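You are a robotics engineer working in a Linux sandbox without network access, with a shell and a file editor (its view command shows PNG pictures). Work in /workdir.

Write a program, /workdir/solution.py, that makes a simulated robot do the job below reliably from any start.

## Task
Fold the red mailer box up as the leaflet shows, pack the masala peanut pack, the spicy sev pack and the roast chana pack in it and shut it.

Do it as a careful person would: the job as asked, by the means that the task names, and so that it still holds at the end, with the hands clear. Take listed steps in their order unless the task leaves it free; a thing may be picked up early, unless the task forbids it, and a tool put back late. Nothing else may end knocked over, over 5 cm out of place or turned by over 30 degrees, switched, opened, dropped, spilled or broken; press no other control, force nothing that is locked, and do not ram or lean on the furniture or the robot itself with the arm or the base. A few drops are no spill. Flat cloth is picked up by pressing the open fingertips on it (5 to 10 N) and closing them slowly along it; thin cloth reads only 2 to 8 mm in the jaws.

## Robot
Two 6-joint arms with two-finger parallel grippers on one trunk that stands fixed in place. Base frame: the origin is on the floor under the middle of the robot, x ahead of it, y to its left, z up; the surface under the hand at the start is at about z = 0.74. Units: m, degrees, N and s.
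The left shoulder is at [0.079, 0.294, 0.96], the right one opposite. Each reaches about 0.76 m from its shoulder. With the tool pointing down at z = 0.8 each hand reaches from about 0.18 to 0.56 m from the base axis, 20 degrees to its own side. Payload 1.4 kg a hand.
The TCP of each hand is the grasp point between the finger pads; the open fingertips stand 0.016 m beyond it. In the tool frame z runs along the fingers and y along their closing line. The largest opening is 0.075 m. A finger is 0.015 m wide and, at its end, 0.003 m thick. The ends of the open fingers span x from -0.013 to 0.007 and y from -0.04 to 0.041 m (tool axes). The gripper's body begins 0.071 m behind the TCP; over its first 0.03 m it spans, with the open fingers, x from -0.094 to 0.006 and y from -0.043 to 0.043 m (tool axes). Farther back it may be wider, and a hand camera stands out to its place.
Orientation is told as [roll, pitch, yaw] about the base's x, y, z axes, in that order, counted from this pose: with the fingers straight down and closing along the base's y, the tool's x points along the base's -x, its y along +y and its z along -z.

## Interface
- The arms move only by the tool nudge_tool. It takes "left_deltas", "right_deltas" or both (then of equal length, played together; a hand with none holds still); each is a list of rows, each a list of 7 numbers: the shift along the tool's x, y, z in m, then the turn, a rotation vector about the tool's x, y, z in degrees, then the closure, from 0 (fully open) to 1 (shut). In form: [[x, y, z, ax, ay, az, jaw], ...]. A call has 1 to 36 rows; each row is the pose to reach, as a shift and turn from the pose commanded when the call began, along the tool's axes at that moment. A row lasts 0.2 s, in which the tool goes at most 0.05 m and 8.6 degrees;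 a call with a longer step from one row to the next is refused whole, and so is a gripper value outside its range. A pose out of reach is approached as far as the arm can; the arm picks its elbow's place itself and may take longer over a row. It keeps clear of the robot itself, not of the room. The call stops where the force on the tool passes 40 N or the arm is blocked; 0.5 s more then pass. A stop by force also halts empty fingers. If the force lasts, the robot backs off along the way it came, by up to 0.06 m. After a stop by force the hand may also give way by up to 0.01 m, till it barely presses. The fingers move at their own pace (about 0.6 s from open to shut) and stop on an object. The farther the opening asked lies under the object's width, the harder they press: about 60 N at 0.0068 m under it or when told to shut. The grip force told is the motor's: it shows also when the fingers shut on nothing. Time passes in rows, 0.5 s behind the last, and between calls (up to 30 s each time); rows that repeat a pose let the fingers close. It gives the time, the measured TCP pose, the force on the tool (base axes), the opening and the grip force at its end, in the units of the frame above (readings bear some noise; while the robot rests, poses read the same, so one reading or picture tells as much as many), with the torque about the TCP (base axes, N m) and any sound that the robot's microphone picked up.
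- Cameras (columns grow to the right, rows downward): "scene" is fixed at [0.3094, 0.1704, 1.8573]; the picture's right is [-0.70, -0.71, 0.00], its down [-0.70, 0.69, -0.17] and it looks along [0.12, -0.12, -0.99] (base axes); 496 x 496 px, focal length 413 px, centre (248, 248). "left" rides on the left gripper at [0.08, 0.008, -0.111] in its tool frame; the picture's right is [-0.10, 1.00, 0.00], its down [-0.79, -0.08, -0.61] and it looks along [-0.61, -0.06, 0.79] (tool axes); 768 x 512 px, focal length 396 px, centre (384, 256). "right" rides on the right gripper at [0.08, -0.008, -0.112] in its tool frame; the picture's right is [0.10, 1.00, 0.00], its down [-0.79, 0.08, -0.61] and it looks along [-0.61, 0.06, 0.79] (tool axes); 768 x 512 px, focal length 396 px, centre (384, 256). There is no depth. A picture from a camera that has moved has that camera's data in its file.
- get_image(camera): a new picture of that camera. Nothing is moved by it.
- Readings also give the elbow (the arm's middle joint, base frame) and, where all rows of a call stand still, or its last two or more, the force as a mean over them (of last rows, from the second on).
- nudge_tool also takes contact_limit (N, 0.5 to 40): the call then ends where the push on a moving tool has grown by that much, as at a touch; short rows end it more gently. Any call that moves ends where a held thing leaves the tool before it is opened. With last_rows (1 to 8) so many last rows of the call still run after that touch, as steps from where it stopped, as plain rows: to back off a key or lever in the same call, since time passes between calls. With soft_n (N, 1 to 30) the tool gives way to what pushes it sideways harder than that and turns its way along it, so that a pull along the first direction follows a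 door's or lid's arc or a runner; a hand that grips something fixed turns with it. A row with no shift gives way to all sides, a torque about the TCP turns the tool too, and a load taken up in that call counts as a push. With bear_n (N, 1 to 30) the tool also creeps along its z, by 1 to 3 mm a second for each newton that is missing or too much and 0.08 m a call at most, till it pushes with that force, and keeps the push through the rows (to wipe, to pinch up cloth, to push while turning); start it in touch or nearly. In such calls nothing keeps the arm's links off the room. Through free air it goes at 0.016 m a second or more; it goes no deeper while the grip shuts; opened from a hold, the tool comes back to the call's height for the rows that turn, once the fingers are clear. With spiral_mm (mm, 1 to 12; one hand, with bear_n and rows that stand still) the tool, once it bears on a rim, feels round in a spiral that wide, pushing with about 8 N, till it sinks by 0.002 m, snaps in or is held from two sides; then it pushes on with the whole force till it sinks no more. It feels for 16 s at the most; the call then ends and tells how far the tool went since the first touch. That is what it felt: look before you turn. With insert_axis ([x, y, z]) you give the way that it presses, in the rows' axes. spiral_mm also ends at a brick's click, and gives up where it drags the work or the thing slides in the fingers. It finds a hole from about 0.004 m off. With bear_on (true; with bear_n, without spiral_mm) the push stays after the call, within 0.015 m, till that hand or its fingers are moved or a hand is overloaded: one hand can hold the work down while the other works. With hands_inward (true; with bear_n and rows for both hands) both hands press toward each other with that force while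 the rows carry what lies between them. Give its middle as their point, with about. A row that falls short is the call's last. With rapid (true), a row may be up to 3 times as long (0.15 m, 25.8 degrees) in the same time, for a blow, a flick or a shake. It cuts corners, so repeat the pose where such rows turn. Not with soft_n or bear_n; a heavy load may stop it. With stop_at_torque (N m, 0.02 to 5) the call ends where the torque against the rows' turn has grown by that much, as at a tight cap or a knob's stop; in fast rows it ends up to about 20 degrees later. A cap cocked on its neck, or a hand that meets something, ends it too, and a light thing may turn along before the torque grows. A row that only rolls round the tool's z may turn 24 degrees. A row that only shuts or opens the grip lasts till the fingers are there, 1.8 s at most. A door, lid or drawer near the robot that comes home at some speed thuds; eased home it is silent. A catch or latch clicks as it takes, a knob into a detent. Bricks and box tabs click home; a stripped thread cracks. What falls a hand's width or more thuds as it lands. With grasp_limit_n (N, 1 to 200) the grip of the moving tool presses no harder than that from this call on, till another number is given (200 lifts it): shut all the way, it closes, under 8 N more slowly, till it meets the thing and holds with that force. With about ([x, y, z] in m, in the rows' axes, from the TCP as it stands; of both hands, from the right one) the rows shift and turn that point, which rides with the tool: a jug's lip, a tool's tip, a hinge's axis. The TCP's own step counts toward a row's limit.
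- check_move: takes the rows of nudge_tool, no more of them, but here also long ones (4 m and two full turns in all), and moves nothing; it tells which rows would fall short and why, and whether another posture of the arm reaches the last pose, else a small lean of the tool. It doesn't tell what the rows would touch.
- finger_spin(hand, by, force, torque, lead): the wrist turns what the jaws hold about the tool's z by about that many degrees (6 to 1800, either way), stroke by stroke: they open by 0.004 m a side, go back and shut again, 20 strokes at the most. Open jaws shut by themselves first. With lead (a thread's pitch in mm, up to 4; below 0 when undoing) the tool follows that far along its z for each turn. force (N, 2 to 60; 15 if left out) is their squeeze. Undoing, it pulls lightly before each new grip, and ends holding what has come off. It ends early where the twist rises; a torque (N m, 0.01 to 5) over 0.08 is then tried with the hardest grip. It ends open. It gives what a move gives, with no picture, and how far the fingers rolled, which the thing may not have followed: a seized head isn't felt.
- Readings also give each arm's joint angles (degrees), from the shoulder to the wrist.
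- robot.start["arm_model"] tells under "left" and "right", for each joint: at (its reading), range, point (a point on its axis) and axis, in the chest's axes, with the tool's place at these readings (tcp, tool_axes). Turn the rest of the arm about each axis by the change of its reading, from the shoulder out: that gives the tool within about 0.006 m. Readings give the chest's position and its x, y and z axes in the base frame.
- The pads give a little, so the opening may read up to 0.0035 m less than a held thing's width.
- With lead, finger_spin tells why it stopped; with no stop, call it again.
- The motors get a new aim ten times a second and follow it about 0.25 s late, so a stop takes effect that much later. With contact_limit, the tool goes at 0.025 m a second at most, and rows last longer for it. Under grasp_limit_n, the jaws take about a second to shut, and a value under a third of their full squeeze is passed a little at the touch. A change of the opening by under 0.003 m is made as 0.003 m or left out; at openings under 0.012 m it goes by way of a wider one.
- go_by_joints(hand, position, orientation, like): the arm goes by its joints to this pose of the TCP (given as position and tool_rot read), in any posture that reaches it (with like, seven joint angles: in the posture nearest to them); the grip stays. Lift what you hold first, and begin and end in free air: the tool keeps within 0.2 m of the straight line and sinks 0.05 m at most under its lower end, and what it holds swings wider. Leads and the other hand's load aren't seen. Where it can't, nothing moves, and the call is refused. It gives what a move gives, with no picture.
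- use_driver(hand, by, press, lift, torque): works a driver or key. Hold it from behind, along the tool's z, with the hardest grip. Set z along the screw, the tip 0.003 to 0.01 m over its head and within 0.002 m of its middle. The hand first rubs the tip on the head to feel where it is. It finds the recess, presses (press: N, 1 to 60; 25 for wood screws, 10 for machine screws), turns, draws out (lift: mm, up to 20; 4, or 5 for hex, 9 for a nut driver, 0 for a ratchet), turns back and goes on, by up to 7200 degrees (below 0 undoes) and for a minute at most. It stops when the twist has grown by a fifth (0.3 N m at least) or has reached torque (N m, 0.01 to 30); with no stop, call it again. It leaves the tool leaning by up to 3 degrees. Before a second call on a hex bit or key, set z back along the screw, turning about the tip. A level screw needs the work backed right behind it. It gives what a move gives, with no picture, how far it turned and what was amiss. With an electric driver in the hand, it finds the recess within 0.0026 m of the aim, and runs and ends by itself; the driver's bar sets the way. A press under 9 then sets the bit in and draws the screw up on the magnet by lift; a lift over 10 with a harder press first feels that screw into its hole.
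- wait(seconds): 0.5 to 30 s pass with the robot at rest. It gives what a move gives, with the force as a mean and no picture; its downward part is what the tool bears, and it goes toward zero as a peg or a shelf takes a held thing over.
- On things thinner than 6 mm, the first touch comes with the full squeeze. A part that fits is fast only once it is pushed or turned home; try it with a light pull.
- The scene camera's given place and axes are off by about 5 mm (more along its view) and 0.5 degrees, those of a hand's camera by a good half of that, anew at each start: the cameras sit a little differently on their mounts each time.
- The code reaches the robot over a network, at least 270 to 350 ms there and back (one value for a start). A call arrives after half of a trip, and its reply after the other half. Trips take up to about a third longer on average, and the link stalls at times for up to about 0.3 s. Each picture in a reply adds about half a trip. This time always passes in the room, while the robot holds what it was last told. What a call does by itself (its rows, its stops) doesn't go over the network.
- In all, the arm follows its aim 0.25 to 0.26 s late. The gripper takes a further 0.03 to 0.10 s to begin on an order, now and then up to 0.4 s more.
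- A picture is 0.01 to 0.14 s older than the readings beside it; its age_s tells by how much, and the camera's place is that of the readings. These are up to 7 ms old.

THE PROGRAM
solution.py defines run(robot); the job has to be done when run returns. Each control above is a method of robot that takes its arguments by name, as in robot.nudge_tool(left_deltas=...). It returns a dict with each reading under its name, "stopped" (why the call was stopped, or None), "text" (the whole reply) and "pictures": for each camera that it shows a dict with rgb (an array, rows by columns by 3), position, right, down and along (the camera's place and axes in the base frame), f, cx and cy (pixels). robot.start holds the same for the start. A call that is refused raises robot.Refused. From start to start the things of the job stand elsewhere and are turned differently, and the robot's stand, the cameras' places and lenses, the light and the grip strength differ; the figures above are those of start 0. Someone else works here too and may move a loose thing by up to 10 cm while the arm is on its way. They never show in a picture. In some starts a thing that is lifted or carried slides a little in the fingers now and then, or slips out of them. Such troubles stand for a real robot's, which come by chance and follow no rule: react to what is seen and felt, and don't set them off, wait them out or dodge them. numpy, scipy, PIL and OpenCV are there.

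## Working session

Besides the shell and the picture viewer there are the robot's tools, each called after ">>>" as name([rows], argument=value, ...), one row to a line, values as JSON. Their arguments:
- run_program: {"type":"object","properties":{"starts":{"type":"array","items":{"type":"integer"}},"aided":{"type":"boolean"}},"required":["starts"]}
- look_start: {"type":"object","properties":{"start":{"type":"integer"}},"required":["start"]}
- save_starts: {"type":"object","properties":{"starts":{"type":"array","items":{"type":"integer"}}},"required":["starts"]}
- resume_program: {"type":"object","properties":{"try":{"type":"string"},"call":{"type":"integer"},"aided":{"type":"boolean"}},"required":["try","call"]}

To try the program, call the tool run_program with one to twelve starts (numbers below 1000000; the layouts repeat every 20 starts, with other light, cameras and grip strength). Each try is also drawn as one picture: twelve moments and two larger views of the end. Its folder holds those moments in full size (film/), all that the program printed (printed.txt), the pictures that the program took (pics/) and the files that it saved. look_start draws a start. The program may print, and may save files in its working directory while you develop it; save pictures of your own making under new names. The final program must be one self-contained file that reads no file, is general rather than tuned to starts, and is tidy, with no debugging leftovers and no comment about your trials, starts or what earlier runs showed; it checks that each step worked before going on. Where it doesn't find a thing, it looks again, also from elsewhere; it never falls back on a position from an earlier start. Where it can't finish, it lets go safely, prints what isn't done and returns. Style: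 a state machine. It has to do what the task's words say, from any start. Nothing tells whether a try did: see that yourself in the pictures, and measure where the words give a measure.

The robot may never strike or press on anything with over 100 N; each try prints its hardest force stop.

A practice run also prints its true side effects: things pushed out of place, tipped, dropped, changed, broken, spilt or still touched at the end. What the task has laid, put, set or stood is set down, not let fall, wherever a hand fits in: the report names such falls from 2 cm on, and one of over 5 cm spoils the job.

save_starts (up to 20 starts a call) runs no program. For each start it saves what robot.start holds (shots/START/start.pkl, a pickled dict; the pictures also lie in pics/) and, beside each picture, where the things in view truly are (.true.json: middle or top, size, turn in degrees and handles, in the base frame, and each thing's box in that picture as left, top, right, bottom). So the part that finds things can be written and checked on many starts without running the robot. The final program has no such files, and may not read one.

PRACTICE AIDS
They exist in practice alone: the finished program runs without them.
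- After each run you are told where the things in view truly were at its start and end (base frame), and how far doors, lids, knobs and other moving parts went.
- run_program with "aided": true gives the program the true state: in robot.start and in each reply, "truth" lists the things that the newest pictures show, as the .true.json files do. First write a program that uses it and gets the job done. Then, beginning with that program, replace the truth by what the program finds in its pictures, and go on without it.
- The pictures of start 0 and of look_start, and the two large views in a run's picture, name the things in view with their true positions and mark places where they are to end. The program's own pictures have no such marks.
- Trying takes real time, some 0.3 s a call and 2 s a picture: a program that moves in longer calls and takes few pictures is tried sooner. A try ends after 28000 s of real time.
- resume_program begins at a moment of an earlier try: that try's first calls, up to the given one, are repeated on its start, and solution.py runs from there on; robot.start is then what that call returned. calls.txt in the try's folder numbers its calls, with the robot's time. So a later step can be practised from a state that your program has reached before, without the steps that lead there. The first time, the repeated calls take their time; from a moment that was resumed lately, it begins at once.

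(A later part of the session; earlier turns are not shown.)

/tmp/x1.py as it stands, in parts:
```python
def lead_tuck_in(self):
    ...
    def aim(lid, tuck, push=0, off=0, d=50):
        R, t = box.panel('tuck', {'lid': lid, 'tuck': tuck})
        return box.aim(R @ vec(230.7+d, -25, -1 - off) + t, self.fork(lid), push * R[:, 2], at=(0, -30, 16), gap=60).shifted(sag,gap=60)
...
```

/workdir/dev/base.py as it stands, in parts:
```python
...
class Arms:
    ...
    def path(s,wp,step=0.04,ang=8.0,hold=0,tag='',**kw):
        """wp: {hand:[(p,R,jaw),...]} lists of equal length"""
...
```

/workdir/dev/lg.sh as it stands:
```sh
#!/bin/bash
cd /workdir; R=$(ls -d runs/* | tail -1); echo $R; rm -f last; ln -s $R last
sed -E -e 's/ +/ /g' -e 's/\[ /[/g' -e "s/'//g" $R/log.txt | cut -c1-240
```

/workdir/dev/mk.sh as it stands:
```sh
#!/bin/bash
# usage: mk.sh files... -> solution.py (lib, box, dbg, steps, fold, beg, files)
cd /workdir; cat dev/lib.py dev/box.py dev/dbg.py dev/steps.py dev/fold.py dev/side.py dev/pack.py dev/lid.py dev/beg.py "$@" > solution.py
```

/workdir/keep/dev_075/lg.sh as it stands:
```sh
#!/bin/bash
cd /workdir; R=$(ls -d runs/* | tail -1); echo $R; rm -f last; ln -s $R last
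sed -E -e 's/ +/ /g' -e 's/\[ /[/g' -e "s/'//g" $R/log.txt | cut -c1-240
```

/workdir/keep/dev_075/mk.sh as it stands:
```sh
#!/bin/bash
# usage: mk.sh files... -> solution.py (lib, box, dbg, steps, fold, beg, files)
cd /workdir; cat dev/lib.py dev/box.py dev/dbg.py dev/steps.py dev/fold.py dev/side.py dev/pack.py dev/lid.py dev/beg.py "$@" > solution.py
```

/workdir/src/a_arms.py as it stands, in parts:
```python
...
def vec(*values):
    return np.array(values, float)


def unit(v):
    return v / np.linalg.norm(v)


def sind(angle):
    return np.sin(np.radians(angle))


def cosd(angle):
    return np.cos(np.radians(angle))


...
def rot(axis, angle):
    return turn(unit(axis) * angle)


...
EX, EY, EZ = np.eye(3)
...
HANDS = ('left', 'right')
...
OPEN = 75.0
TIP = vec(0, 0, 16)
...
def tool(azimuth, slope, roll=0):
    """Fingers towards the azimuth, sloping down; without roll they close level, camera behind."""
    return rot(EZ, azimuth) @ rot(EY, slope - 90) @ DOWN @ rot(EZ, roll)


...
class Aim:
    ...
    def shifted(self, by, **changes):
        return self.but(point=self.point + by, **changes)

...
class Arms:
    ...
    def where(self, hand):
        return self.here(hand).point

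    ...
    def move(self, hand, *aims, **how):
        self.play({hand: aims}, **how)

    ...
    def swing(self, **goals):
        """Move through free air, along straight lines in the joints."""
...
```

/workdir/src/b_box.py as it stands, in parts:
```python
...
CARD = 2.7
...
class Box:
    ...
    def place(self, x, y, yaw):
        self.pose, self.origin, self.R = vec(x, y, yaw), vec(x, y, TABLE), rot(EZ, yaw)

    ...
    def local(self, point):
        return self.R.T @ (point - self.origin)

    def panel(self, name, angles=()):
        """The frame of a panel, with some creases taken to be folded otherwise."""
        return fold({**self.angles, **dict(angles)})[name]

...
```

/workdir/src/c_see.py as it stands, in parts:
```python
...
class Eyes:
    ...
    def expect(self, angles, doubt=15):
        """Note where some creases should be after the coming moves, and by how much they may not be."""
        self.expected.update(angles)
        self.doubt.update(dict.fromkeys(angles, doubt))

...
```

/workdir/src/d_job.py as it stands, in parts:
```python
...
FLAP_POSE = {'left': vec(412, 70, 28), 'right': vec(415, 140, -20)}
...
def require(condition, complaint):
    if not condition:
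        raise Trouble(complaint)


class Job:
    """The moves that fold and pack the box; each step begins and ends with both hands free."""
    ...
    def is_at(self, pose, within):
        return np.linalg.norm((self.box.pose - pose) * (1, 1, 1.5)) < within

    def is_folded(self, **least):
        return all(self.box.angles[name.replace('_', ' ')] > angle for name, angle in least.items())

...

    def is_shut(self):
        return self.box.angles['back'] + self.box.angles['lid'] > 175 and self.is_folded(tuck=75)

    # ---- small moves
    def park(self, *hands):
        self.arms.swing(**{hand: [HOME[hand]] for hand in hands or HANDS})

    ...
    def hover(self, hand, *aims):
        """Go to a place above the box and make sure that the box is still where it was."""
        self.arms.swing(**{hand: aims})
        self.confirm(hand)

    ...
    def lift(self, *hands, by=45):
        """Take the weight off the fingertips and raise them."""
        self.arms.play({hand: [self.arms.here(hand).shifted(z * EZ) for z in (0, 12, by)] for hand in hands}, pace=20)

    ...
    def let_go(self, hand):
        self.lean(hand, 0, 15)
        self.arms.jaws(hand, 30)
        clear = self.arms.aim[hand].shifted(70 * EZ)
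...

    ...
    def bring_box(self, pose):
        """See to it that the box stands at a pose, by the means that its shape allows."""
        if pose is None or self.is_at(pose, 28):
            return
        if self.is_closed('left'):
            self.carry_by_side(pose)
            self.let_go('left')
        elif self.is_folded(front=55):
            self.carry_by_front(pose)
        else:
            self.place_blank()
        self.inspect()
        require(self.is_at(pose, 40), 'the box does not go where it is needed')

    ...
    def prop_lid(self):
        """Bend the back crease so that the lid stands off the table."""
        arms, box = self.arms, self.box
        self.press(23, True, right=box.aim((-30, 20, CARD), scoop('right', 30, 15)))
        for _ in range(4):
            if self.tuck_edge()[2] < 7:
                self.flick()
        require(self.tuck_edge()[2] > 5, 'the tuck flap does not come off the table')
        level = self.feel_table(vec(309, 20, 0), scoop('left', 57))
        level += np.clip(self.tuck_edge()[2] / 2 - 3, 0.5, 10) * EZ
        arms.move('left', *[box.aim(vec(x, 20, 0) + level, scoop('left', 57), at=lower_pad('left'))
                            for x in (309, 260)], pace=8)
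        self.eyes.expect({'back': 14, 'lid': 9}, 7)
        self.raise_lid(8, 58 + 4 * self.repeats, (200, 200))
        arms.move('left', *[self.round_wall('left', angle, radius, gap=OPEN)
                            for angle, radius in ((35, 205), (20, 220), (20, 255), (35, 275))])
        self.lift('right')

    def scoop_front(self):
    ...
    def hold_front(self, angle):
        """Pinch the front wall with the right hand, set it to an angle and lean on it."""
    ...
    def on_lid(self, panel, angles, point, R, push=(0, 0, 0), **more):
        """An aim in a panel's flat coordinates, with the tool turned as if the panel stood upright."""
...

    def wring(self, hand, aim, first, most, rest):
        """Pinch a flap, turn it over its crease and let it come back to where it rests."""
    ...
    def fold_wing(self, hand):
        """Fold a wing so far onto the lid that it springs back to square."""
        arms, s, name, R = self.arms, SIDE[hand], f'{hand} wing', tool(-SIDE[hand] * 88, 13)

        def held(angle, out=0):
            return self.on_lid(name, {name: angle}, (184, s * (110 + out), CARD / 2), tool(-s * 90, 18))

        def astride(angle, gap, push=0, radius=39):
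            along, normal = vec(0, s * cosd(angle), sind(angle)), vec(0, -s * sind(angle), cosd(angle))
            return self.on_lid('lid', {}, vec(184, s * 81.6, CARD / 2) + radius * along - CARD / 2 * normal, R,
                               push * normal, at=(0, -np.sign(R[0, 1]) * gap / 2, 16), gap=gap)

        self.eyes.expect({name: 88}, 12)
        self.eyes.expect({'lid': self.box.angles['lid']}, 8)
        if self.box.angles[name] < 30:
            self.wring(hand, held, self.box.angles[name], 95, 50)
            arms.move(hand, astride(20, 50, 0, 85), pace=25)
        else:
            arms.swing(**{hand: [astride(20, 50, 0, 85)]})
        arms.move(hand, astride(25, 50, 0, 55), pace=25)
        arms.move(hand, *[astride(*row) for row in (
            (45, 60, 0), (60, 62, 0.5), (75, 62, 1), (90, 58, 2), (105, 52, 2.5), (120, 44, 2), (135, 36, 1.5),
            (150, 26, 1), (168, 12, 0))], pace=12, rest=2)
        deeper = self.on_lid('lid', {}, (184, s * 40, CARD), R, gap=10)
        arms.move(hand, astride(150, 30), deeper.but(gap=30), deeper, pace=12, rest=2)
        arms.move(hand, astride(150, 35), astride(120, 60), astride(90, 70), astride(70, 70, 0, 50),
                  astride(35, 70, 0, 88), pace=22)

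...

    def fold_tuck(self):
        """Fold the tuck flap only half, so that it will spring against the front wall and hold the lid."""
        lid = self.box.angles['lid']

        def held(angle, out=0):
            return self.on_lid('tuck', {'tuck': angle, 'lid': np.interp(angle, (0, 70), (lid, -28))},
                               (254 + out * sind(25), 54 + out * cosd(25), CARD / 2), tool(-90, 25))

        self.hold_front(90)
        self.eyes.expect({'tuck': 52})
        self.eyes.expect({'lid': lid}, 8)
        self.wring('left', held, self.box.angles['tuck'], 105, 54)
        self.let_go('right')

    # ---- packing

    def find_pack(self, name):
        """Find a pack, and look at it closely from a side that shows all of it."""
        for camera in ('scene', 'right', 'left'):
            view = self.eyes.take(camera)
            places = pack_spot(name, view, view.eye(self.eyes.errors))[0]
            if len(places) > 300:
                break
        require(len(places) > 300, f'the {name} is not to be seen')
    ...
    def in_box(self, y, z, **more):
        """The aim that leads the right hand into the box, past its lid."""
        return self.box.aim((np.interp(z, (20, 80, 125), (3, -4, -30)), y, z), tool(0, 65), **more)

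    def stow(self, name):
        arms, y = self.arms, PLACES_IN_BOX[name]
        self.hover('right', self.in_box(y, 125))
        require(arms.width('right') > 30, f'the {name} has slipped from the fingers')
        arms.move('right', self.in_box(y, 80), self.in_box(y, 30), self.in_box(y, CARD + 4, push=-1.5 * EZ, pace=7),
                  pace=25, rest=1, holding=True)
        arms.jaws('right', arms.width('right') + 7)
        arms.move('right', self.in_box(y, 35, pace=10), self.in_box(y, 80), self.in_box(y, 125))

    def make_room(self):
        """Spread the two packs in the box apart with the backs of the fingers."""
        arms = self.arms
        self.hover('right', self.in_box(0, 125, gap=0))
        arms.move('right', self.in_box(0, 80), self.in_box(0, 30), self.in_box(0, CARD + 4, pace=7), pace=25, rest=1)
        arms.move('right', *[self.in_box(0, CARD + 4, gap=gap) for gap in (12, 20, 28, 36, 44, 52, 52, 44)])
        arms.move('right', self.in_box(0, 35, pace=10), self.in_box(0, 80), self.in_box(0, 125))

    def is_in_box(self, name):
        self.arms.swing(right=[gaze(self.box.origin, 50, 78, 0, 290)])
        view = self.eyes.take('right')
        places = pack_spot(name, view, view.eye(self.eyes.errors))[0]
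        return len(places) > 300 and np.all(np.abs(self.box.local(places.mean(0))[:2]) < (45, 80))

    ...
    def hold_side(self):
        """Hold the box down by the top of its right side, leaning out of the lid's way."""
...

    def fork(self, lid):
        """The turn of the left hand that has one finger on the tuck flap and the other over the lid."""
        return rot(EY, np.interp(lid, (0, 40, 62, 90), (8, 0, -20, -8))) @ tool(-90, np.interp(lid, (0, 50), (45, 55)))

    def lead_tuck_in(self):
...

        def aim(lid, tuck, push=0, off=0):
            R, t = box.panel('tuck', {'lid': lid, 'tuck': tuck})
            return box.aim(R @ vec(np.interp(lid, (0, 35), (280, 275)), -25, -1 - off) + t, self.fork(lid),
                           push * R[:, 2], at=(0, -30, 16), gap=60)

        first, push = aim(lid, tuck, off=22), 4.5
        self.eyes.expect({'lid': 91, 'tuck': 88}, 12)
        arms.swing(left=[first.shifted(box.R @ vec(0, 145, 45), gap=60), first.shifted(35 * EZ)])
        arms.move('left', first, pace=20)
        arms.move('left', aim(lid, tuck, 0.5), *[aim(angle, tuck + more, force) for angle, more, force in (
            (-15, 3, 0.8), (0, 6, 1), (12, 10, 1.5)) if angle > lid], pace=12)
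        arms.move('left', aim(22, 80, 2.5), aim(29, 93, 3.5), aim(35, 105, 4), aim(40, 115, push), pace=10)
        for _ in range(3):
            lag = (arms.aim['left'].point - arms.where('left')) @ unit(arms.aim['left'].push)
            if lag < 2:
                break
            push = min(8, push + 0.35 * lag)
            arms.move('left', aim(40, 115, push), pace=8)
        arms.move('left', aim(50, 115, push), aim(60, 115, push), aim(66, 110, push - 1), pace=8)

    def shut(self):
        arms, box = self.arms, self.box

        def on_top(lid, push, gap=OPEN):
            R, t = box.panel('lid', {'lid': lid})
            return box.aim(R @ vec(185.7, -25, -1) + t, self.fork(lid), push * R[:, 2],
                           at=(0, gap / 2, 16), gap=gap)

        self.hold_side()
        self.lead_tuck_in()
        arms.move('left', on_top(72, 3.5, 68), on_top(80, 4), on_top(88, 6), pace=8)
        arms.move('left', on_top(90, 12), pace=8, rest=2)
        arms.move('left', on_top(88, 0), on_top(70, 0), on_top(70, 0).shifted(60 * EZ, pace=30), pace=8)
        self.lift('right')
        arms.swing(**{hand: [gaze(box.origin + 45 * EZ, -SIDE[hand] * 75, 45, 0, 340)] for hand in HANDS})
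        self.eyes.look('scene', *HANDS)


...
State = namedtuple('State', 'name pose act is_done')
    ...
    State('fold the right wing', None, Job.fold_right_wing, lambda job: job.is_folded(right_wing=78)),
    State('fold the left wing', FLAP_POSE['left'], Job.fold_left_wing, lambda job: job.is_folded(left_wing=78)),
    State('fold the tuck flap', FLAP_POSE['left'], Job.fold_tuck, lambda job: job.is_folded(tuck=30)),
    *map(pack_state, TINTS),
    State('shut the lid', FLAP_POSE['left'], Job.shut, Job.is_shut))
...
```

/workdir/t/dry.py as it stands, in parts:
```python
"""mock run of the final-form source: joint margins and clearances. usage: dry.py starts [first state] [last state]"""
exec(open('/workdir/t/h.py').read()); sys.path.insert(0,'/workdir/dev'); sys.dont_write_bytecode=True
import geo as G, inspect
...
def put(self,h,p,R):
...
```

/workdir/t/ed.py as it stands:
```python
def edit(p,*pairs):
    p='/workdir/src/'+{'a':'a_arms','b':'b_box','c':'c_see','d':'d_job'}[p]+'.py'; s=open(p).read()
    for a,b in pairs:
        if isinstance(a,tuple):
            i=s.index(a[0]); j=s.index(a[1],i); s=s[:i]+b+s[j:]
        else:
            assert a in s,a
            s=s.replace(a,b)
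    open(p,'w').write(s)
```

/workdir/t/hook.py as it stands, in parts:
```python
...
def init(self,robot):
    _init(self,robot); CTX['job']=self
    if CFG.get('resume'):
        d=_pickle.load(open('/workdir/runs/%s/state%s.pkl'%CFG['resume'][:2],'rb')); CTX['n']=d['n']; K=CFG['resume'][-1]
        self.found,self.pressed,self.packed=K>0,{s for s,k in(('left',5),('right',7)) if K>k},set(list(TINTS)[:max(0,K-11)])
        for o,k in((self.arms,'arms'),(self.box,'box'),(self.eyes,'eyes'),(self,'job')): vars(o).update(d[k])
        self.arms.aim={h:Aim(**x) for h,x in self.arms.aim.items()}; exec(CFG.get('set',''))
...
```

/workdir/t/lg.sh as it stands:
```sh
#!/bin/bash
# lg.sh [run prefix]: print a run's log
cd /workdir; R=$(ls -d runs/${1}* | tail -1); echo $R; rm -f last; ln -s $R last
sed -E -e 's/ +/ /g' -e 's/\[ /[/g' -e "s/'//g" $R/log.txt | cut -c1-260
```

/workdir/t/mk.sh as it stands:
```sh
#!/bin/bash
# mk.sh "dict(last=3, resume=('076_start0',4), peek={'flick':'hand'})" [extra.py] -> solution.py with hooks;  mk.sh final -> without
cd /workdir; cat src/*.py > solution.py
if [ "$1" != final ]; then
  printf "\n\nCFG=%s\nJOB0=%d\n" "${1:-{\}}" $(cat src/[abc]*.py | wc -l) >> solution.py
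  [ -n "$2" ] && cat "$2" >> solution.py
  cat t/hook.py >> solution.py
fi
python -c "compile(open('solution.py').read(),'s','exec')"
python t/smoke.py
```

>>> resume_program(try="091_start14", call=456, aided=true)

```text
start 14: the program ran to its end; ended at 980 s after 49 calls; force stops 0; side effects: none; picture: runs/094_start14/film.png
truly, at the start (base frame, m): red mailer box middle [0.382, 0.169, 0.741], turned -104.0 degrees; masala peanut pack middle [0.342, -0.178, 0.757], turned -101.0 degrees; red mailer box inside top [0.386, 0.168, 0.743], turned -104.0 degrees; spicy sev pack middle [0.417, -0.188, 0.757], turned -98.0 degrees; roast chana pack middle [0.493, -0.198, 0.757], turned -95.0 degrees; red mailer box right front ear middle [0.269, 0.079, 0.741], turned to -0.0 degrees (shut 90.0, open 0.0); red mailer box right outer wall middle [0.352, 0.047, 0.741], turned to -0.0 degrees (shut 90.0, open 0.0); pack tray middle [0.417, -0.188, 0.747], turned -98.0 degrees; red mailer box right wall top middle [0.343, 0.012, 0.741], turned to 0.0 degrees (shut 90.0, open 0.0); red mailer box front wall middle [0.296, 0.191, 0.741], turned to 0.0 degrees (shut 90.0, open 0.0); red mailer box right inner wall middle [0.335, -0.022, 0.741], turned to 0.0 degrees (shut 90.0, open 0.0); red mailer box right back ear middle [0.439, 0.037, 0.741], turned to 0.0 degrees (shut 90.0, open 0.0); red mailer box back wall middle [0.469, 0.148, 0.741], turned to -0.0 degrees (shut 90.0, open 0.0); red mailer box left front ear middle [0.325, 0.302, 0.741], turned to -0.0 degrees (shut 90.0, open 0.0); red mailer box left outer wall middle [0.413, 0.292, 0.741], turned to -0.0 degrees (shut 90.0, open 0.0); red mailer box right lid wing middle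 [0.528, 0.024, 0.741], turned to 0.0 degrees (shut 90.0, open 0.0)
truly, at the end (base frame, m): red mailer box middle [0.435, 0.11, 0.741], turned -82.0 degrees; masala peanut pack middle [0.429, 0.16, 0.752], turned -176.0 degrees; roast chana pack middle [0.431, 0.107, 0.752], turned -172.0 degrees; pack tray middle [0.417, -0.188, 0.747], turned -98.0 degrees; red mailer box left wall top middle [0.423, 0.199, 0.807], turned to 82.8 degrees (shut 90.0, open 0.0); red mailer box left lid wing middle [0.421, 0.19, 0.819], turned to 89.9 degrees (shut 90.0, open 0.0); red mailer box left outer wall middle [0.423, 0.202, 0.774], turned to 89.6 degrees (shut 90.0, open 0.0); red mailer box left inner wall middle [0.424, 0.195, 0.775], turned to 96.5 degrees (shut 90.0, open 0.0); red mailer box right lid wing middle [0.444, 0.027, 0.819], turned to 88.6 degrees (shut 90.0, open 0.0); red mailer box right wall top middle [0.448, 0.02, 0.806], turned to 90.6 degrees (shut 90.0, open 0.0); red mailer box right front ear middle [0.417, 0.016, 0.772], turned to 89.5 degrees (shut 90.0, open 0.0); red mailer box right outer wall middle [0.448, 0.017, 0.774], turned to 89.6 degrees (shut 90.0, open 0.0); red mailer box right inner wall middle [0.447, 0.024, 0.774], turned to 88.7 degrees (shut 90.0, open 0.0); red mailer box tuck flap middle [0.374, 0.101, 0.866], turned to 45.4 degrees (shut 90.0, open 0.0); red mailer box lid middle [0.447, 0.111, 0.839], turned to 53.9 degrees (shut 90.0, open 0.0); red mailer box front wall middle [0.38, 0.102, 0.774], turned to 90.6 degrees (shut 90.0, open 0.0)
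truly, parts that move: red mailer box right front ear turns from 90 (shut) to 0 (open) degrees: -0 at the start, -0 to 89.5 on the way, 89.5 at the end; red mailer box right outer wall turns from 90 (shut) to 0 (open) degrees: -0 at the start, -0 to 90.4 on the way, 89.6 at the end; red mailer box right wall top turns from 90 (shut) to 0 (open) degrees: 0 at the start, 0 to 91.5 on the way, 90.6 at the end; red mailer box front wall turns from 90 (shut) to 0 (open) degrees: 0 at the start, 0 to 91.2 on the way, 90.6 at the end; red mailer box right inner wall turns from 90 (shut) to 0 (open) degrees: 0 at the start, 0 to 93.4 on the way, 88.7 at the end; red mailer box right back ear turns from 90 (shut) to 0 (open) degrees: 0 at the start, 0 to 0 on the way, 0 at the end; red mailer box back wall turns from 90 (shut) to 0 (open) degrees: -0 at the start, -0 to 91.2 on the way, 90.5 at the end; red mailer box left front ear turns from 90 (shut) to 0 (open) degrees: -0 at the start, -0 to -0 on the way, -0 at the end
Not done: shut the lid
```

```bash
cd /workdir; t/lg.sh | sed -E 's/ (R[tio]|Rbe|Rfe|Lt|Lfe)[0-9]+//g' | grep -v "^m.*lead_tuck" | tail -32
```

```text
m #461 lean:123/hold_side:697 r at[14 -90 66] e[-1 -3 -2] w0
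m #462 lean:123/hold_side:698 r at[13 -91 62] e[-1 -1 -3] w0
s #464 lead_tuck_in:819/shut:738 l at[130 -28 253] e[4 -3 5] w60
 SEE [423. 63. 24. 0.] {back: 90, lid: -33, tuck: 50, left wing: 90, right wing: 86} d 47 off 20.3 lag [-1.2 -0.8 -4. ]
 SEE [423. 63. 24. 0.] {back: 90, lid: -33, tuck: 50, left wing: 90, right wing: 86} d 50 off -1.0 lag [-3.1 0.6 -4.5]
 SEE [423. 63. 24. 0.] {back: 90, lid: -20, tuck: 51, left wing: 90, right wing: 86} d 50 off 0.7 lag [-2.2 0.9 -2.3]
 SEE [423. 63. 24. 0.] {back: 91, lid: -8, tuck: 58, left wing: 90, right wing: 86} d 44 off 3.3 lag [-2. 2.2 -4.3]
 SEE [423. 63. 24. 0.] {back: 91, lid: 7, tuck: 58, left wing: 90, right wing: 86} d 26 off 5.4 lag [-3.2 3.8 -7.4]
 SEE [423. 63. 24. 0.] {back: 91, lid: 13, tuck: 74, left wing: 90, right wing: 86} d 21 off 7.0 lag [-5.3 3.8 0.2]
 SEE [423. 63. 24. 0.] {back: 91, lid: 21, tuck: 50, left wing: 90, right wing: 86} d 4 off 1.3 lag [-0.6 2.6 3.6]
 SEE [423. 63. 24. 0.] {back: 91, lid: 18, tuck: 50, left wing: 90, right wing: 86} d -15 off -19.0 lag [12.1 7.6 -11. ]
 SEE [423. 63. 24. 0.] {back: 91, lid: 28, tuck: 50, left wing: 90, right wing: 86} d -20 off -26.1 lag [29.7 5. -5.2]
 SEE [423. 63. 24. 0.] {back: 91, lid: 43, tuck: 50, left wing: 90, right wing: 88} d -26 off -29.9 lag [39.3 -1.9 7.2]
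 SEE [423. 63. 24. 0.] {back: 91, lid: 51, tuck: 50, left wing: 90, right wing: 88} d -28 off -31.3 lag [42. -5.6 16.1]
 SEE [423. 63. 24. 0.] {back: 91, lid: 66, tuck: 50, left wing: 90, right wing: 88} d -31 off -30.1 lag [38.6 -6.8 20.7]
 SEE [423. 63. 24. 0.] {back: 91, lid: 72, tuck: 50, left wing: 90, right wing: 88} d -31 off -29.0 lag [39.3 -7.7 25. ]
m #491 shut:739 l at[13 -31 93] e[19 -6 21] w74
 SEE #492 shut:739 [423. 63. 24. 0.] lid87 Rw88 front91 tuck38 back91 Lw90 Li96
m #493 shut:740 l at[10 -29 87] e[17 -4 17] w74
 SEE #494 shut:740 [423. 63. 24. 0.] lid87 Rw88 front91 tuck34 back91 Lw90 Li96
m #495 shut:741 l at[0 -24 150] e[1 1 -1] w75
 SEE #496 shut:741 [423. 63. 24. 0.] Rw88 tuck40 lid59 front91 back91 Lw90 Li96
m #497 lift:120/shut:742 r at[12 -89 105] e[-1 2 -3] w0
s #498 shut:743 l at[2 1 42] e[2 1 -3] w75
s #498 shut:743 r at[0 1 42] e[0 1 -3] w75
L #501 shut:744 slr 0.09 0.10 0.14 0.09 0.10 0.10 0.07 0.07 0.07 0.09 0.10 0.11 0.07 0.07 0.08 0.14 0.15 0.10 0.73 0.89 0.84 [425 112 9] d[-10.3 2.2 0.9] lid55 tuck49(45)(91)(89)
s #502 park:92/inspect:95 l at[14 329 206] e[-2 0 1] w75
s #502 park:92/inspect:95 r at[-146 -308 202] e[-2 1 -3] w75
L #505 inspect:97 slr 0.93 [426 112 9] d[-8.7 2.3 1.2](91)(89)
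 PRINT Not done: shut the lid
END
t979 real155 calls505 off [-0.8 0.5 -0.1 3.9 -0.5 1.3] [-0.1 0.5 -0.1 0.4 -2.1 -4.1]
```

```bash
cd /workdir
python - <<'E'
import sys; sys.path.insert(0,'/workdir/t')
from ed import edit
edit('d',
(("    def fold_tuck(self):\n","    # ---- packing"),
'''    def fold_tuck(self):
        """Fold the tuck flap only so far that it will still spring against the front wall and hold the lid.

        A lid that has come down with the flap outside the wall is swung open again by it.
        """
        lid, tuck = self.box.angles['lid'], self.box.angles['tuck']

        def held(angle, out=0):
            angles = {'tuck': angle, 'lid': np.interp(angle - tuck, (0, 35), (lid, -50 if lid > 0 else -28))}
            return self.on_lid('tuck', angles, (254 + out * sind(25), 54 + out * cosd(25), CARD / 2), tool(-90, 25))

        if lid > 0:
            self.hold_side()
        else:
            self.hold_front(90)
        self.eyes.expect({'tuck': 62, 'lid': min(lid, -20)}, 10)
        self.wring('left', held, tuck, 123, 68)
        if lid > 0:
            self.leave_side()
        else:
            self.let_go('right')

'''),
("""    State('fold the left wing', FLAP_POSE['left'], Job.fold_left_wing, lambda job: job.is_folded(left_wing=78)),
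    State('fold the tuck flap', FLAP_POSE['left'], Job.fold_tuck, lambda job: job.is_folded(tuck=30)),
""","""    State('fold the tuck flap', FLAP_POSE['left'], Job.fold_tuck, Job.is_tuck_ready),
    State('fold the left wing', FLAP_POSE['left'], Job.fold_left_wing, lambda job: job.is_folded(left_wing=78)),
"""),
("""    def is_shut(self):
        return self.box.angles['back'] + self.box.angles['lid'] > 175 and self.is_folded(tuck=75)
""","""    def is_tuck_in(self):
        return self.is_folded(lid=65, tuck=72)

    def is_tuck_ready(self):
        return self.is_tuck_in() or (self.is_folded(tuck=45) and not self.is_folded(lid=15))

    def is_shut(self):
        return self.is_tuck_in() and self.is_folded(lid=86)
"""),
("        if pose is None or self.is_at(pose, 28):\n","        if pose is None or self.is_at(pose, 28) or self.is_folded(back=80, lid=15):\n"),
("""    def fork(self, lid):""","""    def leave_side(self):
        here, out = self.arms.here('right'), self.box.R @ vec(0, -1, 1.2)
        self.arms.move('right', here, here.shifted(10 * out), here.shifted(70 * out), pace=20)

    def fork(self, lid):"""),
("""        self.lift('right')
        arms.swing(**{hand: [gaze""","""        self.leave_side()
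        arms.swing(**{hand: [gaze"""),
(("        def aim(lid, tuck, push=0, off=0):\n            R, t = box.panel('tuck'","    def shut(self):"),
'''        def aim(lid, tuck, push=0, off=0):
            R, t = box.panel('tuck', {'lid': lid, 'tuck': tuck})
            point = R @ vec(np.interp(lid, (0, 35), (281, 277)), -25, -1 - off) + t
            return box.aim(point + sag * np.interp(lid, (0, 35), (1, 0)), self.fork(lid), push * R[:, 2],
                           at=(0, -30, 16), gap=60)

        sag, push = 0, 4.5
        first = aim(lid, tuck, off=22)
        arms.swing(left=[first.shifted(box.R @ vec(0, 145, 45), gap=60), first.shifted(35 * EZ)])
        arms.move('left', first, pace=20)
        sag = (first.point - arms.where('left')) * EZ
        arms.move('left', aim(lid, tuck, 0.5), *[aim(angle, tuck + more, force) for angle, more, force in (
            (-15, 2, 0.8), (0, 4, 1), (15, 6, 1.3)) if angle > lid], pace=12)
        arms.move('left', aim(27, tuck + 14, 2), aim(34, 90, 3), aim(39, 103, 4), aim(44, 114, push), pace=10)
        for _ in range(2):
            lag = (arms.aim['left'].point - arms.where('left')) @ unit(arms.aim['left'].push)
            if lag > 2:
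                push = min(6, push + 0.25 * lag)
                arms.move('left', aim(44, 114, push), pace=8)
        arms.move('left', aim(52, 114, push), aim(60, 114, push), aim(66, 110, push - 1), pace=8)

'''),
("""        self.hold_side()
        self.lead_tuck_in()
        arms.move('left', on_top(72, 3.5, 68), on_top(80, 4), on_top(88, 6), pace=8)
""","""        self.hold_side()
        self.eyes.expect({'lid': 91, 'tuck': 88}, 12)
        if self.is_tuck_in():
            arms.swing(left=[on_top(70, 0).shifted(60 * EZ, gap=OPEN)])
        else:
            self.lead_tuck_in()
        arms.move('left', on_top(72, 3.5, 68), on_top(80, 4), on_top(88, 6), pace=8)
"""),
("""        deeper = self.on_lid('lid', {}, (184, s * 40, CARD), R, gap=10)""","""        deeper = self.on_lid('lid', {}, (179, s * 40, CARD), R, gap=10 if self.repeats else 13.5)"""),
("vec(184, s * 81.6, CARD / 2) + radius","vec(179, s * 81.6, CARD / 2) + radius"),
("""        return self.box.aim((np.interp(z, (20, 80, 125), (3, -4, -30)), y, z), tool(0, 65), **more)""",
"""        return self.box.aim((np.interp(z, (20, 80, 125), (3, -4, -30)), y, z), rot(EX, y / 8) @ tool(0, 65), **more)"""),
(("        arms.move('right', self.in_box(0, 80), self.in_box(0, 30), self.in_box(0, CARD + 4, pace=7), pace=25, rest=1)\n        arms.move('right', *[self.in_box(0, CARD + 4, gap=gap)","    def is_in_box"),
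'''        for y in (0, -8, 8, -16, 16):
            arms.move('right', self.in_box(y, 80), self.in_box(y, 32), self.in_box(y, CARD + 4, pace=7), pace=25, rest=1)
            if self.is_on_floor():
                break
            arms.move('right', self.in_box(y, 35), pace=15)
        require(self.is_on_floor(), 'there is no gap between the packs')
        arms.move('right', *[self.in_box(y * share, CARD + 4, gap=gap) for share, gap in (
            (1, 12), (0.7, 20), (0.4, 28), (0, 36), (0, 44), (0, 52), (0, 52), (0, 44))])
        arms.move('right', self.in_box(0, 35, pace=10), self.in_box(0, 80), self.in_box(0, 125))

'''),
("""    def stow(self, name):""","""    def is_on_floor(self):
        return self.box.local(self.arms.where('right'))[2] < 15

    def stow(self, name):"""),
)
E
cat > /tmp/set9.txt <<'E'
JOB.box.place(*POSE0); JOB.found=True; JOB.arms.clicks=4
JOB.box.angles.update({'front':90,'back':90,'lid':LID0,'right wing':88,**{f'{h} {p}':a for h in HANDS for p,a in (('outer',90),('top',85),('inner',95),('front ear',90),('back ear',90))}},**MORE); JOB.park()
E
for p in "412,70,28" "425,85,20"; do echo $p; ALL=1 SET="POSE0=($p); LID0=-33; MORE={}; $(cat /tmp/set9.txt)" python t/dry.py 0 9 10; done;  for p in "412,70,28" "435,75,14"; do echo again $p; ALL=1 SET="POSE0=($p); LID0=54; MORE={'tuck':45,'left wing':88}; $(cat /tmp/set9.txt)" python t/dry.py 0 9 9; done
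```

```text
412,70,28
0 hold_front:420/fold_tuck:626 r.f46-topR:0 r.f46-innerR:1 r.f42-fearR:6
0 lean:129/hold_front:422/fold_tuck:626 r.f42-front:0 r.f46-topR:0 r.f46-innerR:1 r.f46-fearR:5
0 wring:567/fold_tuck:628 l.f27-tuck:0 MARGIN(-30, 'l', array([  17.,   49.,  157., -118.,   69.,  -94.]))
0 lean:129/let_go:136/fold_tuck:632 r.f42-front:0 r.f46-topR:0 r.f46-innerR:1 r.f46-fearR:5
0 hold_front:420/fold_left_wing:608 r.f46-topR:0 r.f46-innerR:1 r.f42-fearR:6
0 lean:129/hold_front:422/fold_left_wing:608 r.f42-front:0 r.f46-topR:0 r.f46-innerR:1 r.f46-fearR:5
0 wring:567/fold_wing:586/fold_left_wing:609 l.f27-wingL:0 l.f46-tuck:1
0 fold_wing:591/fold_left_wing:609 l.body-wingL:0 l.f74-wingL:0 l.f46-lid:0 l.f46-tuck:0
0 fold_wing:595/fold_left_wing:609 l.body-wingL:0 l.f50-tuck:0 l.f74-wingL:2 l.f54-lid:3
0 fold_wing:596/fold_left_wing:609 l.body-wingL:0 l.f42-tuck:0
0 lean:129/let_go:136/fold_left_wing:610 r.f42-front:0 r.f46-topR:0 r.f46-innerR:1 r.f46-fearR:5
calls, rows, pictures [34, 194, 10]
425,85,20
0 hold_front:420/fold_tuck:626 r.f46-topR:0 r.f46-innerR:1 r.f42-fearR:6
0 lean:129/hold_front:422/fold_tuck:626 r.f42-front:0 r.f46-topR:0 r.f46-innerR:1 r.f46-fearR:5
0 wring:564/fold_tuck:628  MARGIN(-11, 'l', array([-12.,  62.,  36.,  99.,  22., -73.]))
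0 wring:567/fold_tuck:628 l.f27-tuck:0 MARGIN(-23, 'l', array([   8.,   47.,  151., -111.,   53.,  -93.]))
0 lean:129/let_go:136/fold_tuck:632 r.f42-front:0 r.f46-topR:0 r.f46-innerR:1 r.f46-fearR:5
0 hold_front:420/fold_left_wing:608 r.f46-topR:0 r.f46-innerR:1 r.f42-fearR:6
0 lean:129/hold_front:422/fold_left_wing:608 r.f42-front:0 r.f46-topR:0 r.f46-innerR:1 r.f46-fearR:5
0 wring:564/fold_wing:586/fold_left_wing:609  MARGIN(2, 'l', array([-22.,  54.,  77.,  86.,  19., -95.]))
0 wring:567/fold_wing:586/fold_left_wing:609 l.f27-wingL:0 l.f46-tuck:1
0 fold_wing:591/fold_left_wing:609 l.body-wingL:0 l.f74-wingL:0 l.f46-lid:0 l.f46-tuck:0
0 fold_wing:595/fold_left_wing:609 l.body-wingL:0 l.f50-tuck:0 l.f74-wingL:2 l.f54-lid:3
0 fold_wing:596/fold_left_wing:609 l.body-wingL:0 l.f42-tuck:0
0 lean:129/let_go:136/fold_left_wing:610 r.f42-front:0 r.f46-topR:0 r.f46-innerR:1 r.f46-fearR:5
calls, rows, pictures [34, 195, 10]
again 412,70,28
0 hover:110/touch_top:534/hold_side:719/fold_tuck:624 r.f0-lid:4 r.f0-wingR:4
0 fold the tuck flap TROUBLE the left hand cannot reach [283. 134. 862.]
calls, rows, pictures [5, 40, 2]
again 435,75,14
0 hover:110/touch_top:534/hold_side:719/fold_tuck:624 r.f0-lid:4 r.f0-wingR:4
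0 fold the tuck flap TROUBLE the left hand cannot reach [325. 169. 862.]
calls, rows, pictures [5, 42, 2]
```

```bash
cd /workdir; sed -n 1,60p dev/geo.py | cut -c1-220; sed -n 560,597p src/d_job.py
```

```text
"""offline clearance model and preview"""
import sys,pickle,numpy as np,cv2
sys.path.insert(0,'/workdir/dev')
exec(open('/workdir/dev/lib.py').read()); exec(open('/workdir/dev/box.py').read()); A=np.array
def boxpts(x,y,z,s=10):
    g=np.meshgrid(*[np.linspace(a,b,max(2,int(abs(b-a)/s)+1)) for a,b in(x,y,z)],indexing='ij'); P=np.stack(g,-1).reshape(-1,3)
    return P[np.isin(P[:,0],x)|np.isin(P[:,1],y)|np.isin(P[:,2],z)]
def cyl(a,b,r,s=12):
    a=A(a,float);b=A(b,float);d=b-a;L=np.linalg.norm(d);d/=L;u=np.cross(d,[.3,.5,.8]);u/=np.linalg.norm(u);v=np.cross(d,u)
    return A([a+d*l+r*(u*np.cos(t)+v*np.sin(t)) for l in np.linspace(0,L,max(2,int(L/s)+1)) for t in np.linspace(0,2*np.pi,max(5,int(6.3*r/s)),endpoint=False)])
def _finger():
    P=[]
    for z in np.linspace(16,-58,20):
        lo=np.interp(-z,[-16,58],[-5,-94]); t=np.interp(-z,[-16,45,58],[2.5,24,24])
        for x in np.linspace(lo,6,max(3,int((6-lo)/4))): P+=[(x,0,z),(x,t,z)]
        for y in np.linspace(0,t,max(2,int(t/4)))[1:-1]: P+=[(lo,y,z),(6,y,z)]
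    return A(P)
FING=_finger()
BODY=np.vstack([boxpts((-94,6),(-43,43),(-85,-58),7),cyl((-44,0,-85),(-44,0,-195),29),boxpts((-94,-70),(-15,15),(-105,-85))])
def hand(h,jaw):
    w=37.5*(1-jaw); cy=8 if h=='left' else -8
    cam=np.vstack([boxpts((68,100),(cy-15,cy+15),(-132,-103),7),cyl((-15,0,-120),(80,cy,-120),6)])
    return {'tip':np.vstack([FING*[1,s,1]+[0,s*w,0] for s in(1,-1)]),'body':BODY,'cam':cam}
def armpts(h,p,R,jaw):
    """world mm"""
    out={k:p+v@R.T for k,v in hand(h,jaw).items()}
    q=inverse(h,p,R)
    if q is not None:
        _,_,P,AX=forward(h,q); n=AX[1]; up=AX[4]*SIDE[h]; W=P[4]
        out['wrist']=np.vstack([cyl(W+up*30,W+up*85,29),cyl(P[3]-n*35,P[3]+n*35,33),cyl(P[3],W+up*55,22)])
        out['arm']=np.vstack([cyl(P[2],P[3],38,18),cyl(P[1],P[2],38,18)])
    return out
def pdist(P,poly):
    poly=A(poly,float); a=poly; b=np.roll(poly,-1,0); d=b-a
    t=np.clip(((P[:,None]-a)*d).sum(-1)/np.maximum((d*d).sum(-1),1e-9),0,1); D=np.linalg.norm(P[:,None]-a-t[...,None]*d,axis=-1).min(1)
    c=((a[:,1]>P[:,1:2])!=(b[:,1]>P[:,1:2]))&(P[:,:1]<a[:,0]+(P[:,1:2]-a[:,1])*d[:,0]/np.where(d[:,1]==0,1e-9,d[:,1]))
    return np.where(c.sum(1)%2==1,0,D)
def clear(pts,O,th,ang,lim=12):
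    """list of (distance, part, panel) below lim; tip parts are split into end and finger"""
    B=rot([0,0,1],th); T=fold(ang); res=[]
    for k,P in pts.items():
        Q=(P-A(O))@B
        if Q[:,2].min()<lim: res.append((round(Q[:,2].min(),1),k,'table'))
        for n,(R,t) in T.items():
            L=(Q-t)@R; m=np.abs(L[:,2]-1.35)<lim+2
            if not m.any(): continue
            d=np.hypot(pdist(L[m,:2],PANELS[n][2]),np.maximum(np.abs(L[m,2]-1.35)-1.35,0))
            if d.min()<lim:
                kk=k
                if k=='tip': kk='f%d'%(16-np.tile(FING[:,2],2)[m][d<d.min()+1].min())
                res.append((round(d.min(),1),kk,n))
    return sorted(res)
def armgap(a,b):
    from scipy.spatial import cKDTree
    best=(999,)
    for k,P in a.items():
        t=cKDTree(P)
        for l,Q in b.items(): best=min(best,(round(t.query(Q)[0].min()),k,l))
    return best
def chest(pts):

    def wring(self, hand, aim, first, most, rest):
        """Pinch a flap, turn it over its crease and let it come back to where it rests."""
        arms = self.arms
        arms.swing(**{hand: [aim(first, 70).but(gap=52)]})
        arms.move(hand, aim(first), pace=30)
        self.pinch(hand, 30)
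        arms.move(hand, *map(aim, np.r_[np.linspace(first, most, 15)[1:], np.linspace(most, rest, 7)[1:]]))
        arms.jaws(hand, 22)
        arms.move(hand, aim(rest, 52), pace=30)

    def fold_wing(self, hand):
        """Fold a wing so far onto the lid that it springs back to square."""
        arms, s, name, R = self.arms, SIDE[hand], f'{hand} wing', tool(-SIDE[hand] * 88, 13)

        def held(angle, out=0):
            return self.on_lid(name, {name: angle}, (184, s * (110 + out), CARD / 2), tool(-s * 90, 18))

        def astride(angle, gap, push=0, radius=39):
            along, normal = vec(0, s * cosd(angle), sind(angle)), vec(0, -s * sind(angle), cosd(angle))
            return self.on_lid('lid', {}, vec(179, s * 81.6, CARD / 2) + radius * along - CARD / 2 * normal, R,
                               push * normal, at=(0, -np.sign(R[0, 1]) * gap / 2, 16), gap=gap)

        self.eyes.expect({name: 88}, 12)
        self.eyes.expect({'lid': self.box.angles['lid']}, 8)
        if self.box.angles[name] < 30:
            self.wring(hand, held, self.box.angles[name], 95, 50)
            arms.move(hand, astride(20, 50, 0, 85), pace=25)
        else:
            arms.swing(**{hand: [astride(20, 50, 0, 85)]})
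        arms.move(hand, astride(25, 50, 0, 55), pace=25)
        arms.move(hand, *[astride(*row) for row in (
            (45, 60, 0), (60, 62, 0.5), (75, 62, 1), (90, 58, 2), (105, 52, 2.5), (120, 44, 2), (135, 36, 1.5),
            (150, 26, 1), (168, 12, 0))], pace=12, rest=2)
        deeper = self.on_lid('lid', {}, (179, s * 40, CARD), R, gap=10 if self.repeats else 13.5)
        arms.move(hand, astride(150, 30), deeper.but(gap=30), deeper, pace=12, rest=2)
        arms.move(hand, astride(150, 35), astride(120, 60), astride(90, 70), astride(70, 70, 0, 50),
                  astride(35, 70, 0, 88), pace=22)
```

```bash
cd /workdir
python - <<'E'
import sys; sys.path.insert(0,'/workdir/t')
from ed import edit
edit('d',
(("    def fold_tuck(self):\n","    # ---- packing"),
'''    def fold_tuck(self):
        lid = self.box.angles['lid']

        def held(angle, out=0):
            return self.on_lid('tuck', {'tuck': angle, 'lid': np.interp(angle, (0, 70), (lid, -28))},
                               (254 + out * sind(25), 54 + out * cosd(25), CARD / 2), tool(-90, 25))

        self.hold_front(90)
        self.eyes.expect({'tuck': 52})
        self.eyes.expect({'lid': lid}, 8)
        self.wring('left', held, self.box.angles['tuck'], 105, 54)
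        self.let_go('right')

    def press_tuck(self):
        """Crease the tuck flap further, yet only so far that it will spring against the front wall and hold the lid.

        The flat side of the fingers presses on its edge, straight towards the lid's crease, so the lid stays put.
        """
        arms, box = self.arms, self.box
        start = vec(box.angles['lid'], box.angles['tuck'])

        def aim(share, push=0, over=0):
            R, t = box.panel('tuck', zip(('lid', 'tuck'), start + share * (vec(-41, 119) - start)))
            return box.aim(R @ vec(289, 0, 0) + t + over * EZ, tool(0, 13), push * tool(0, 13)[:, 0],
                           at=(6.5, 0, -45), gap=0)

        self.hover('right', aim(0, over=40).shifted(box.R @ vec(-110, 0, 0), gap=0))
        self.eyes.expect({'lid': -34, 'tuck': 60}, 8)
        arms.move('right', aim(0, over=30), aim(0, over=5), pace=25)
        arms.move('right', *[aim(share, 1 + 3.5 * share) for share in np.linspace(0, 1, 6)], pace=10, rest=1)
        for push in (5.5, 7, 8.5):
            if arms.where('right')[2] > aim(1).point[2] + 2:
                arms.move('right', aim(1, push), pace=8, rest=1)
        depth = arms.where('right')[2] - aim(1).point[2]
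        arms.move('right', aim(0.8, 2), aim(0.5, 1), aim(0.1), aim(0.1, over=30), pace=15)
        arms.move('right', arms.aim['right'].shifted(box.R @ vec(-110, 0, 10)))
        require(depth < 10, 'the tuck flap does not give')
        self.pressed.add('tuck')

'''),
("""    State('fold the tuck flap', FLAP_POSE['left'], Job.fold_tuck, Job.is_tuck_ready),
    State('fold the left wing', FLAP_POSE['left'], Job.fold_left_wing, lambda job: job.is_folded(left_wing=78)),
""","""    State('fold the left wing', FLAP_POSE['left'], Job.fold_left_wing, lambda job: job.is_folded(left_wing=78)),
    State('fold the tuck flap', FLAP_POSE['left'], Job.fold_tuck, lambda job: job.is_folded(tuck=30)),
    State('crease the tuck flap', FLAP_POSE['left'], Job.press_tuck, lambda job: 'tuck' in job.pressed),
"""),
("""    def is_tuck_ready(self):
        return self.is_tuck_in() or (self.is_folded(tuck=45) and not self.is_folded(lid=15))

""",""),
("(179, s * 40, CARD)","(184, s * 40, CARD)"),("vec(179, s * 81.6","vec(184, s * 81.6"),
)
E
sed -i 's/set(list(TINTS)\[:max(0,K-11)\])/set(list(TINTS)[:max(0,K-12)])/' t/hook.py
for p in "412,70,28" "425,85,18" "400,55,37"; do echo $p; ALL=1 SET="POSE0=($p); LID0=-33; MORE={'tuck':50,'left wing':88}; $(cat /tmp/set9.txt)" python t/dry.py 0 11 11; done; cat t/smoke.py
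```

```text
412,70,28
0 press_tuck:637 r.f62-tuck:6
0 press_tuck:638 r.f54-tuck:0 r.f19-lid:0
0 press_tuck:643 r.f42-tuck:0
calls, rows, pictures [7, 68, 5]
425,85,18
0 press_tuck:637 r.f62-tuck:6
0 press_tuck:638 r.f54-tuck:0 r.f19-lid:0
0 press_tuck:643 r.f42-tuck:0
calls, rows, pictures [7, 69, 5]
400,55,37
0 press_tuck:637 r.f62-tuck:6
0 press_tuck:638 r.f54-tuck:0 r.f19-lid:0
0 press_tuck:643 r.f42-tuck:0
calls, rows, pictures [7, 66, 5]
"""run solution.py against a robot that never moves, for a few calls"""
import runpy,pickle,os,sys
os.makedirs('/tmp/smoke',exist_ok=True); os.chdir('/tmp/smoke')
class Done(BaseException): pass
class R:
    class Refused(Exception): pass
    start=pickle.load(open('/workdir/shots/0/start.pkl','rb')); n=0
    def __getattr__(s,k):
        def call(**a):
            s.n+=1
            if s.n>3: raise Done
            return dict(s.start,stopped=None)
        return call
try: runpy.run_path('/workdir/solution.py')['run'](R())
except Done: print('smoke ok')
```

```bash
cd /workdir; t/mk.sh "dict(resume=('091_start14',14,11),tries=1,peek={'shut':'scene','lead_tuck':'scene','press_tuck':'scene'})"
```

```text
Trouble while trying to crease the tuck flap: the box has been moved
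smoke ok
```

>>> resume_program(try="091_start14", call=456, aided=true)

```text
start 14: the program ran to its end; ended at 967 s after 45 calls; force stops 0; side effects: none; picture: runs/095_start14/film.png
truly, at the start (base frame, m): red mailer box middle [0.382, 0.169, 0.741], turned -104.0 degrees; masala peanut pack middle [0.342, -0.178, 0.757], turned -101.0 degrees; red mailer box inside top [0.386, 0.168, 0.743], turned -104.0 degrees; spicy sev pack middle [0.417, -0.188, 0.757], turned -98.0 degrees; roast chana pack middle [0.493, -0.198, 0.757], turned -95.0 degrees; red mailer box right front ear middle [0.269, 0.079, 0.741], turned to -0.0 degrees (shut 90.0, open 0.0); red mailer box right outer wall middle [0.352, 0.047, 0.741], turned to -0.0 degrees (shut 90.0, open 0.0); pack tray middle [0.417, -0.188, 0.747], turned -98.0 degrees; red mailer box right wall top middle [0.343, 0.012, 0.741], turned to 0.0 degrees (shut 90.0, open 0.0); red mailer box front wall middle [0.296, 0.191, 0.741], turned to 0.0 degrees (shut 90.0, open 0.0); red mailer box right inner wall middle [0.335, -0.022, 0.741], turned to 0.0 degrees (shut 90.0, open 0.0); red mailer box right back ear middle [0.439, 0.037, 0.741], turned to 0.0 degrees (shut 90.0, open 0.0); red mailer box back wall middle [0.469, 0.148, 0.741], turned to -0.0 degrees (shut 90.0, open 0.0); red mailer box left front ear middle [0.325, 0.302, 0.741], turned to -0.0 degrees (shut 90.0, open 0.0); red mailer box left outer wall middle [0.413, 0.292, 0.741], turned to -0.0 degrees (shut 90.0, open 0.0); red mailer box right lid wing middle [0.528, 0.024, 0.741], turned to 0.0 degrees (shut 90.0, open 0.0)
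truly, at the end (base frame, m): red mailer box middle [0.419, 0.061, 0.741], turned -67.0 degrees; masala peanut pack middle [0.4, 0.109, 0.752], turned -162.0 degrees; spicy sev pack middle [0.439, 0.012, 0.752], turned -155.0 degrees; roast chana pack middle [0.417, 0.057, 0.752], turned -157.0 degrees; pack tray middle [0.417, -0.188, 0.747], turned -98.0 degrees; red mailer box right lid wing middle [0.475, -0.006, 0.858], turned to 87.3 degrees (shut 90.0, open 0.0); red mailer box right wall top middle [0.455, -0.022, 0.806], turned to 93.3 degrees (shut 90.0, open 0.0); red mailer box right outer wall middle [0.456, -0.025, 0.774], turned to 89.6 degrees (shut 90.0, open 0.0); red mailer box right inner wall middle [0.453, -0.018, 0.774], turned to 86.0 degrees (shut 90.0, open 0.0); red mailer box left lid wing middle [0.41, 0.146, 0.858], turned to 89.9 degrees (shut 90.0, open 0.0); red mailer box tuck flap middle [0.432, 0.067, 0.922], turned to 71.0 degrees (shut 90.0, open 0.0); red mailer box front wall middle [0.367, 0.039, 0.774], turned to 89.9 degrees (shut 90.0, open 0.0); red mailer box left wall top middle [0.384, 0.144, 0.807], turned to 82.8 degrees (shut 90.0, open 0.0); red mailer box left outer wall middle [0.383, 0.147, 0.774], turned to 89.6 degrees (shut 90.0, open 0.0); red mailer box lid middle [0.464, 0.08, 0.861], turned to 5.5 degrees (shut 90.0, open 0.0); red mailer box left inner wall middle [0.385, 0.141, 0.775], turned to 96.5 degrees (shut 90.0, open 0.0)
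truly, parts that move: red mailer box right front ear turns from 90 (shut) to 0 (open) degrees: -0 at the start, -0 to 89.5 on the way, 89.5 at the end; red mailer box right outer wall turns from 90 (shut) to 0 (open) degrees: -0 at the start, -0 to 90.1 on the way, 89.6 at the end; red mailer box right wall top turns from 90 (shut) to 0 (open) degrees: 0 at the start, 0 to 94.5 on the way, 93.3 at the end; red mailer box front wall turns from 90 (shut) to 0 (open) degrees: 0 at the start, 0 to 89.9 on the way, 89.9 at the end; red mailer box right inner wall turns from 90 (shut) to 0 (open) degrees: 0 at the start, 0 to 93.4 on the way, 86 at the end; red mailer box right back ear turns from 90 (shut) to 0 (open) degrees: 0 at the start, 0 to 0 on the way, 0 at the end; red mailer box back wall turns from 90 (shut) to 0 (open) degrees: -0 at the start, -0 to 91.2 on the way, 91.2 at the end; red mailer box left front ear turns from 90 (shut) to 0 (open) degrees: -0 at the start, -0 to -0 on the way, -0 at the end
Not done: shut the lid
```

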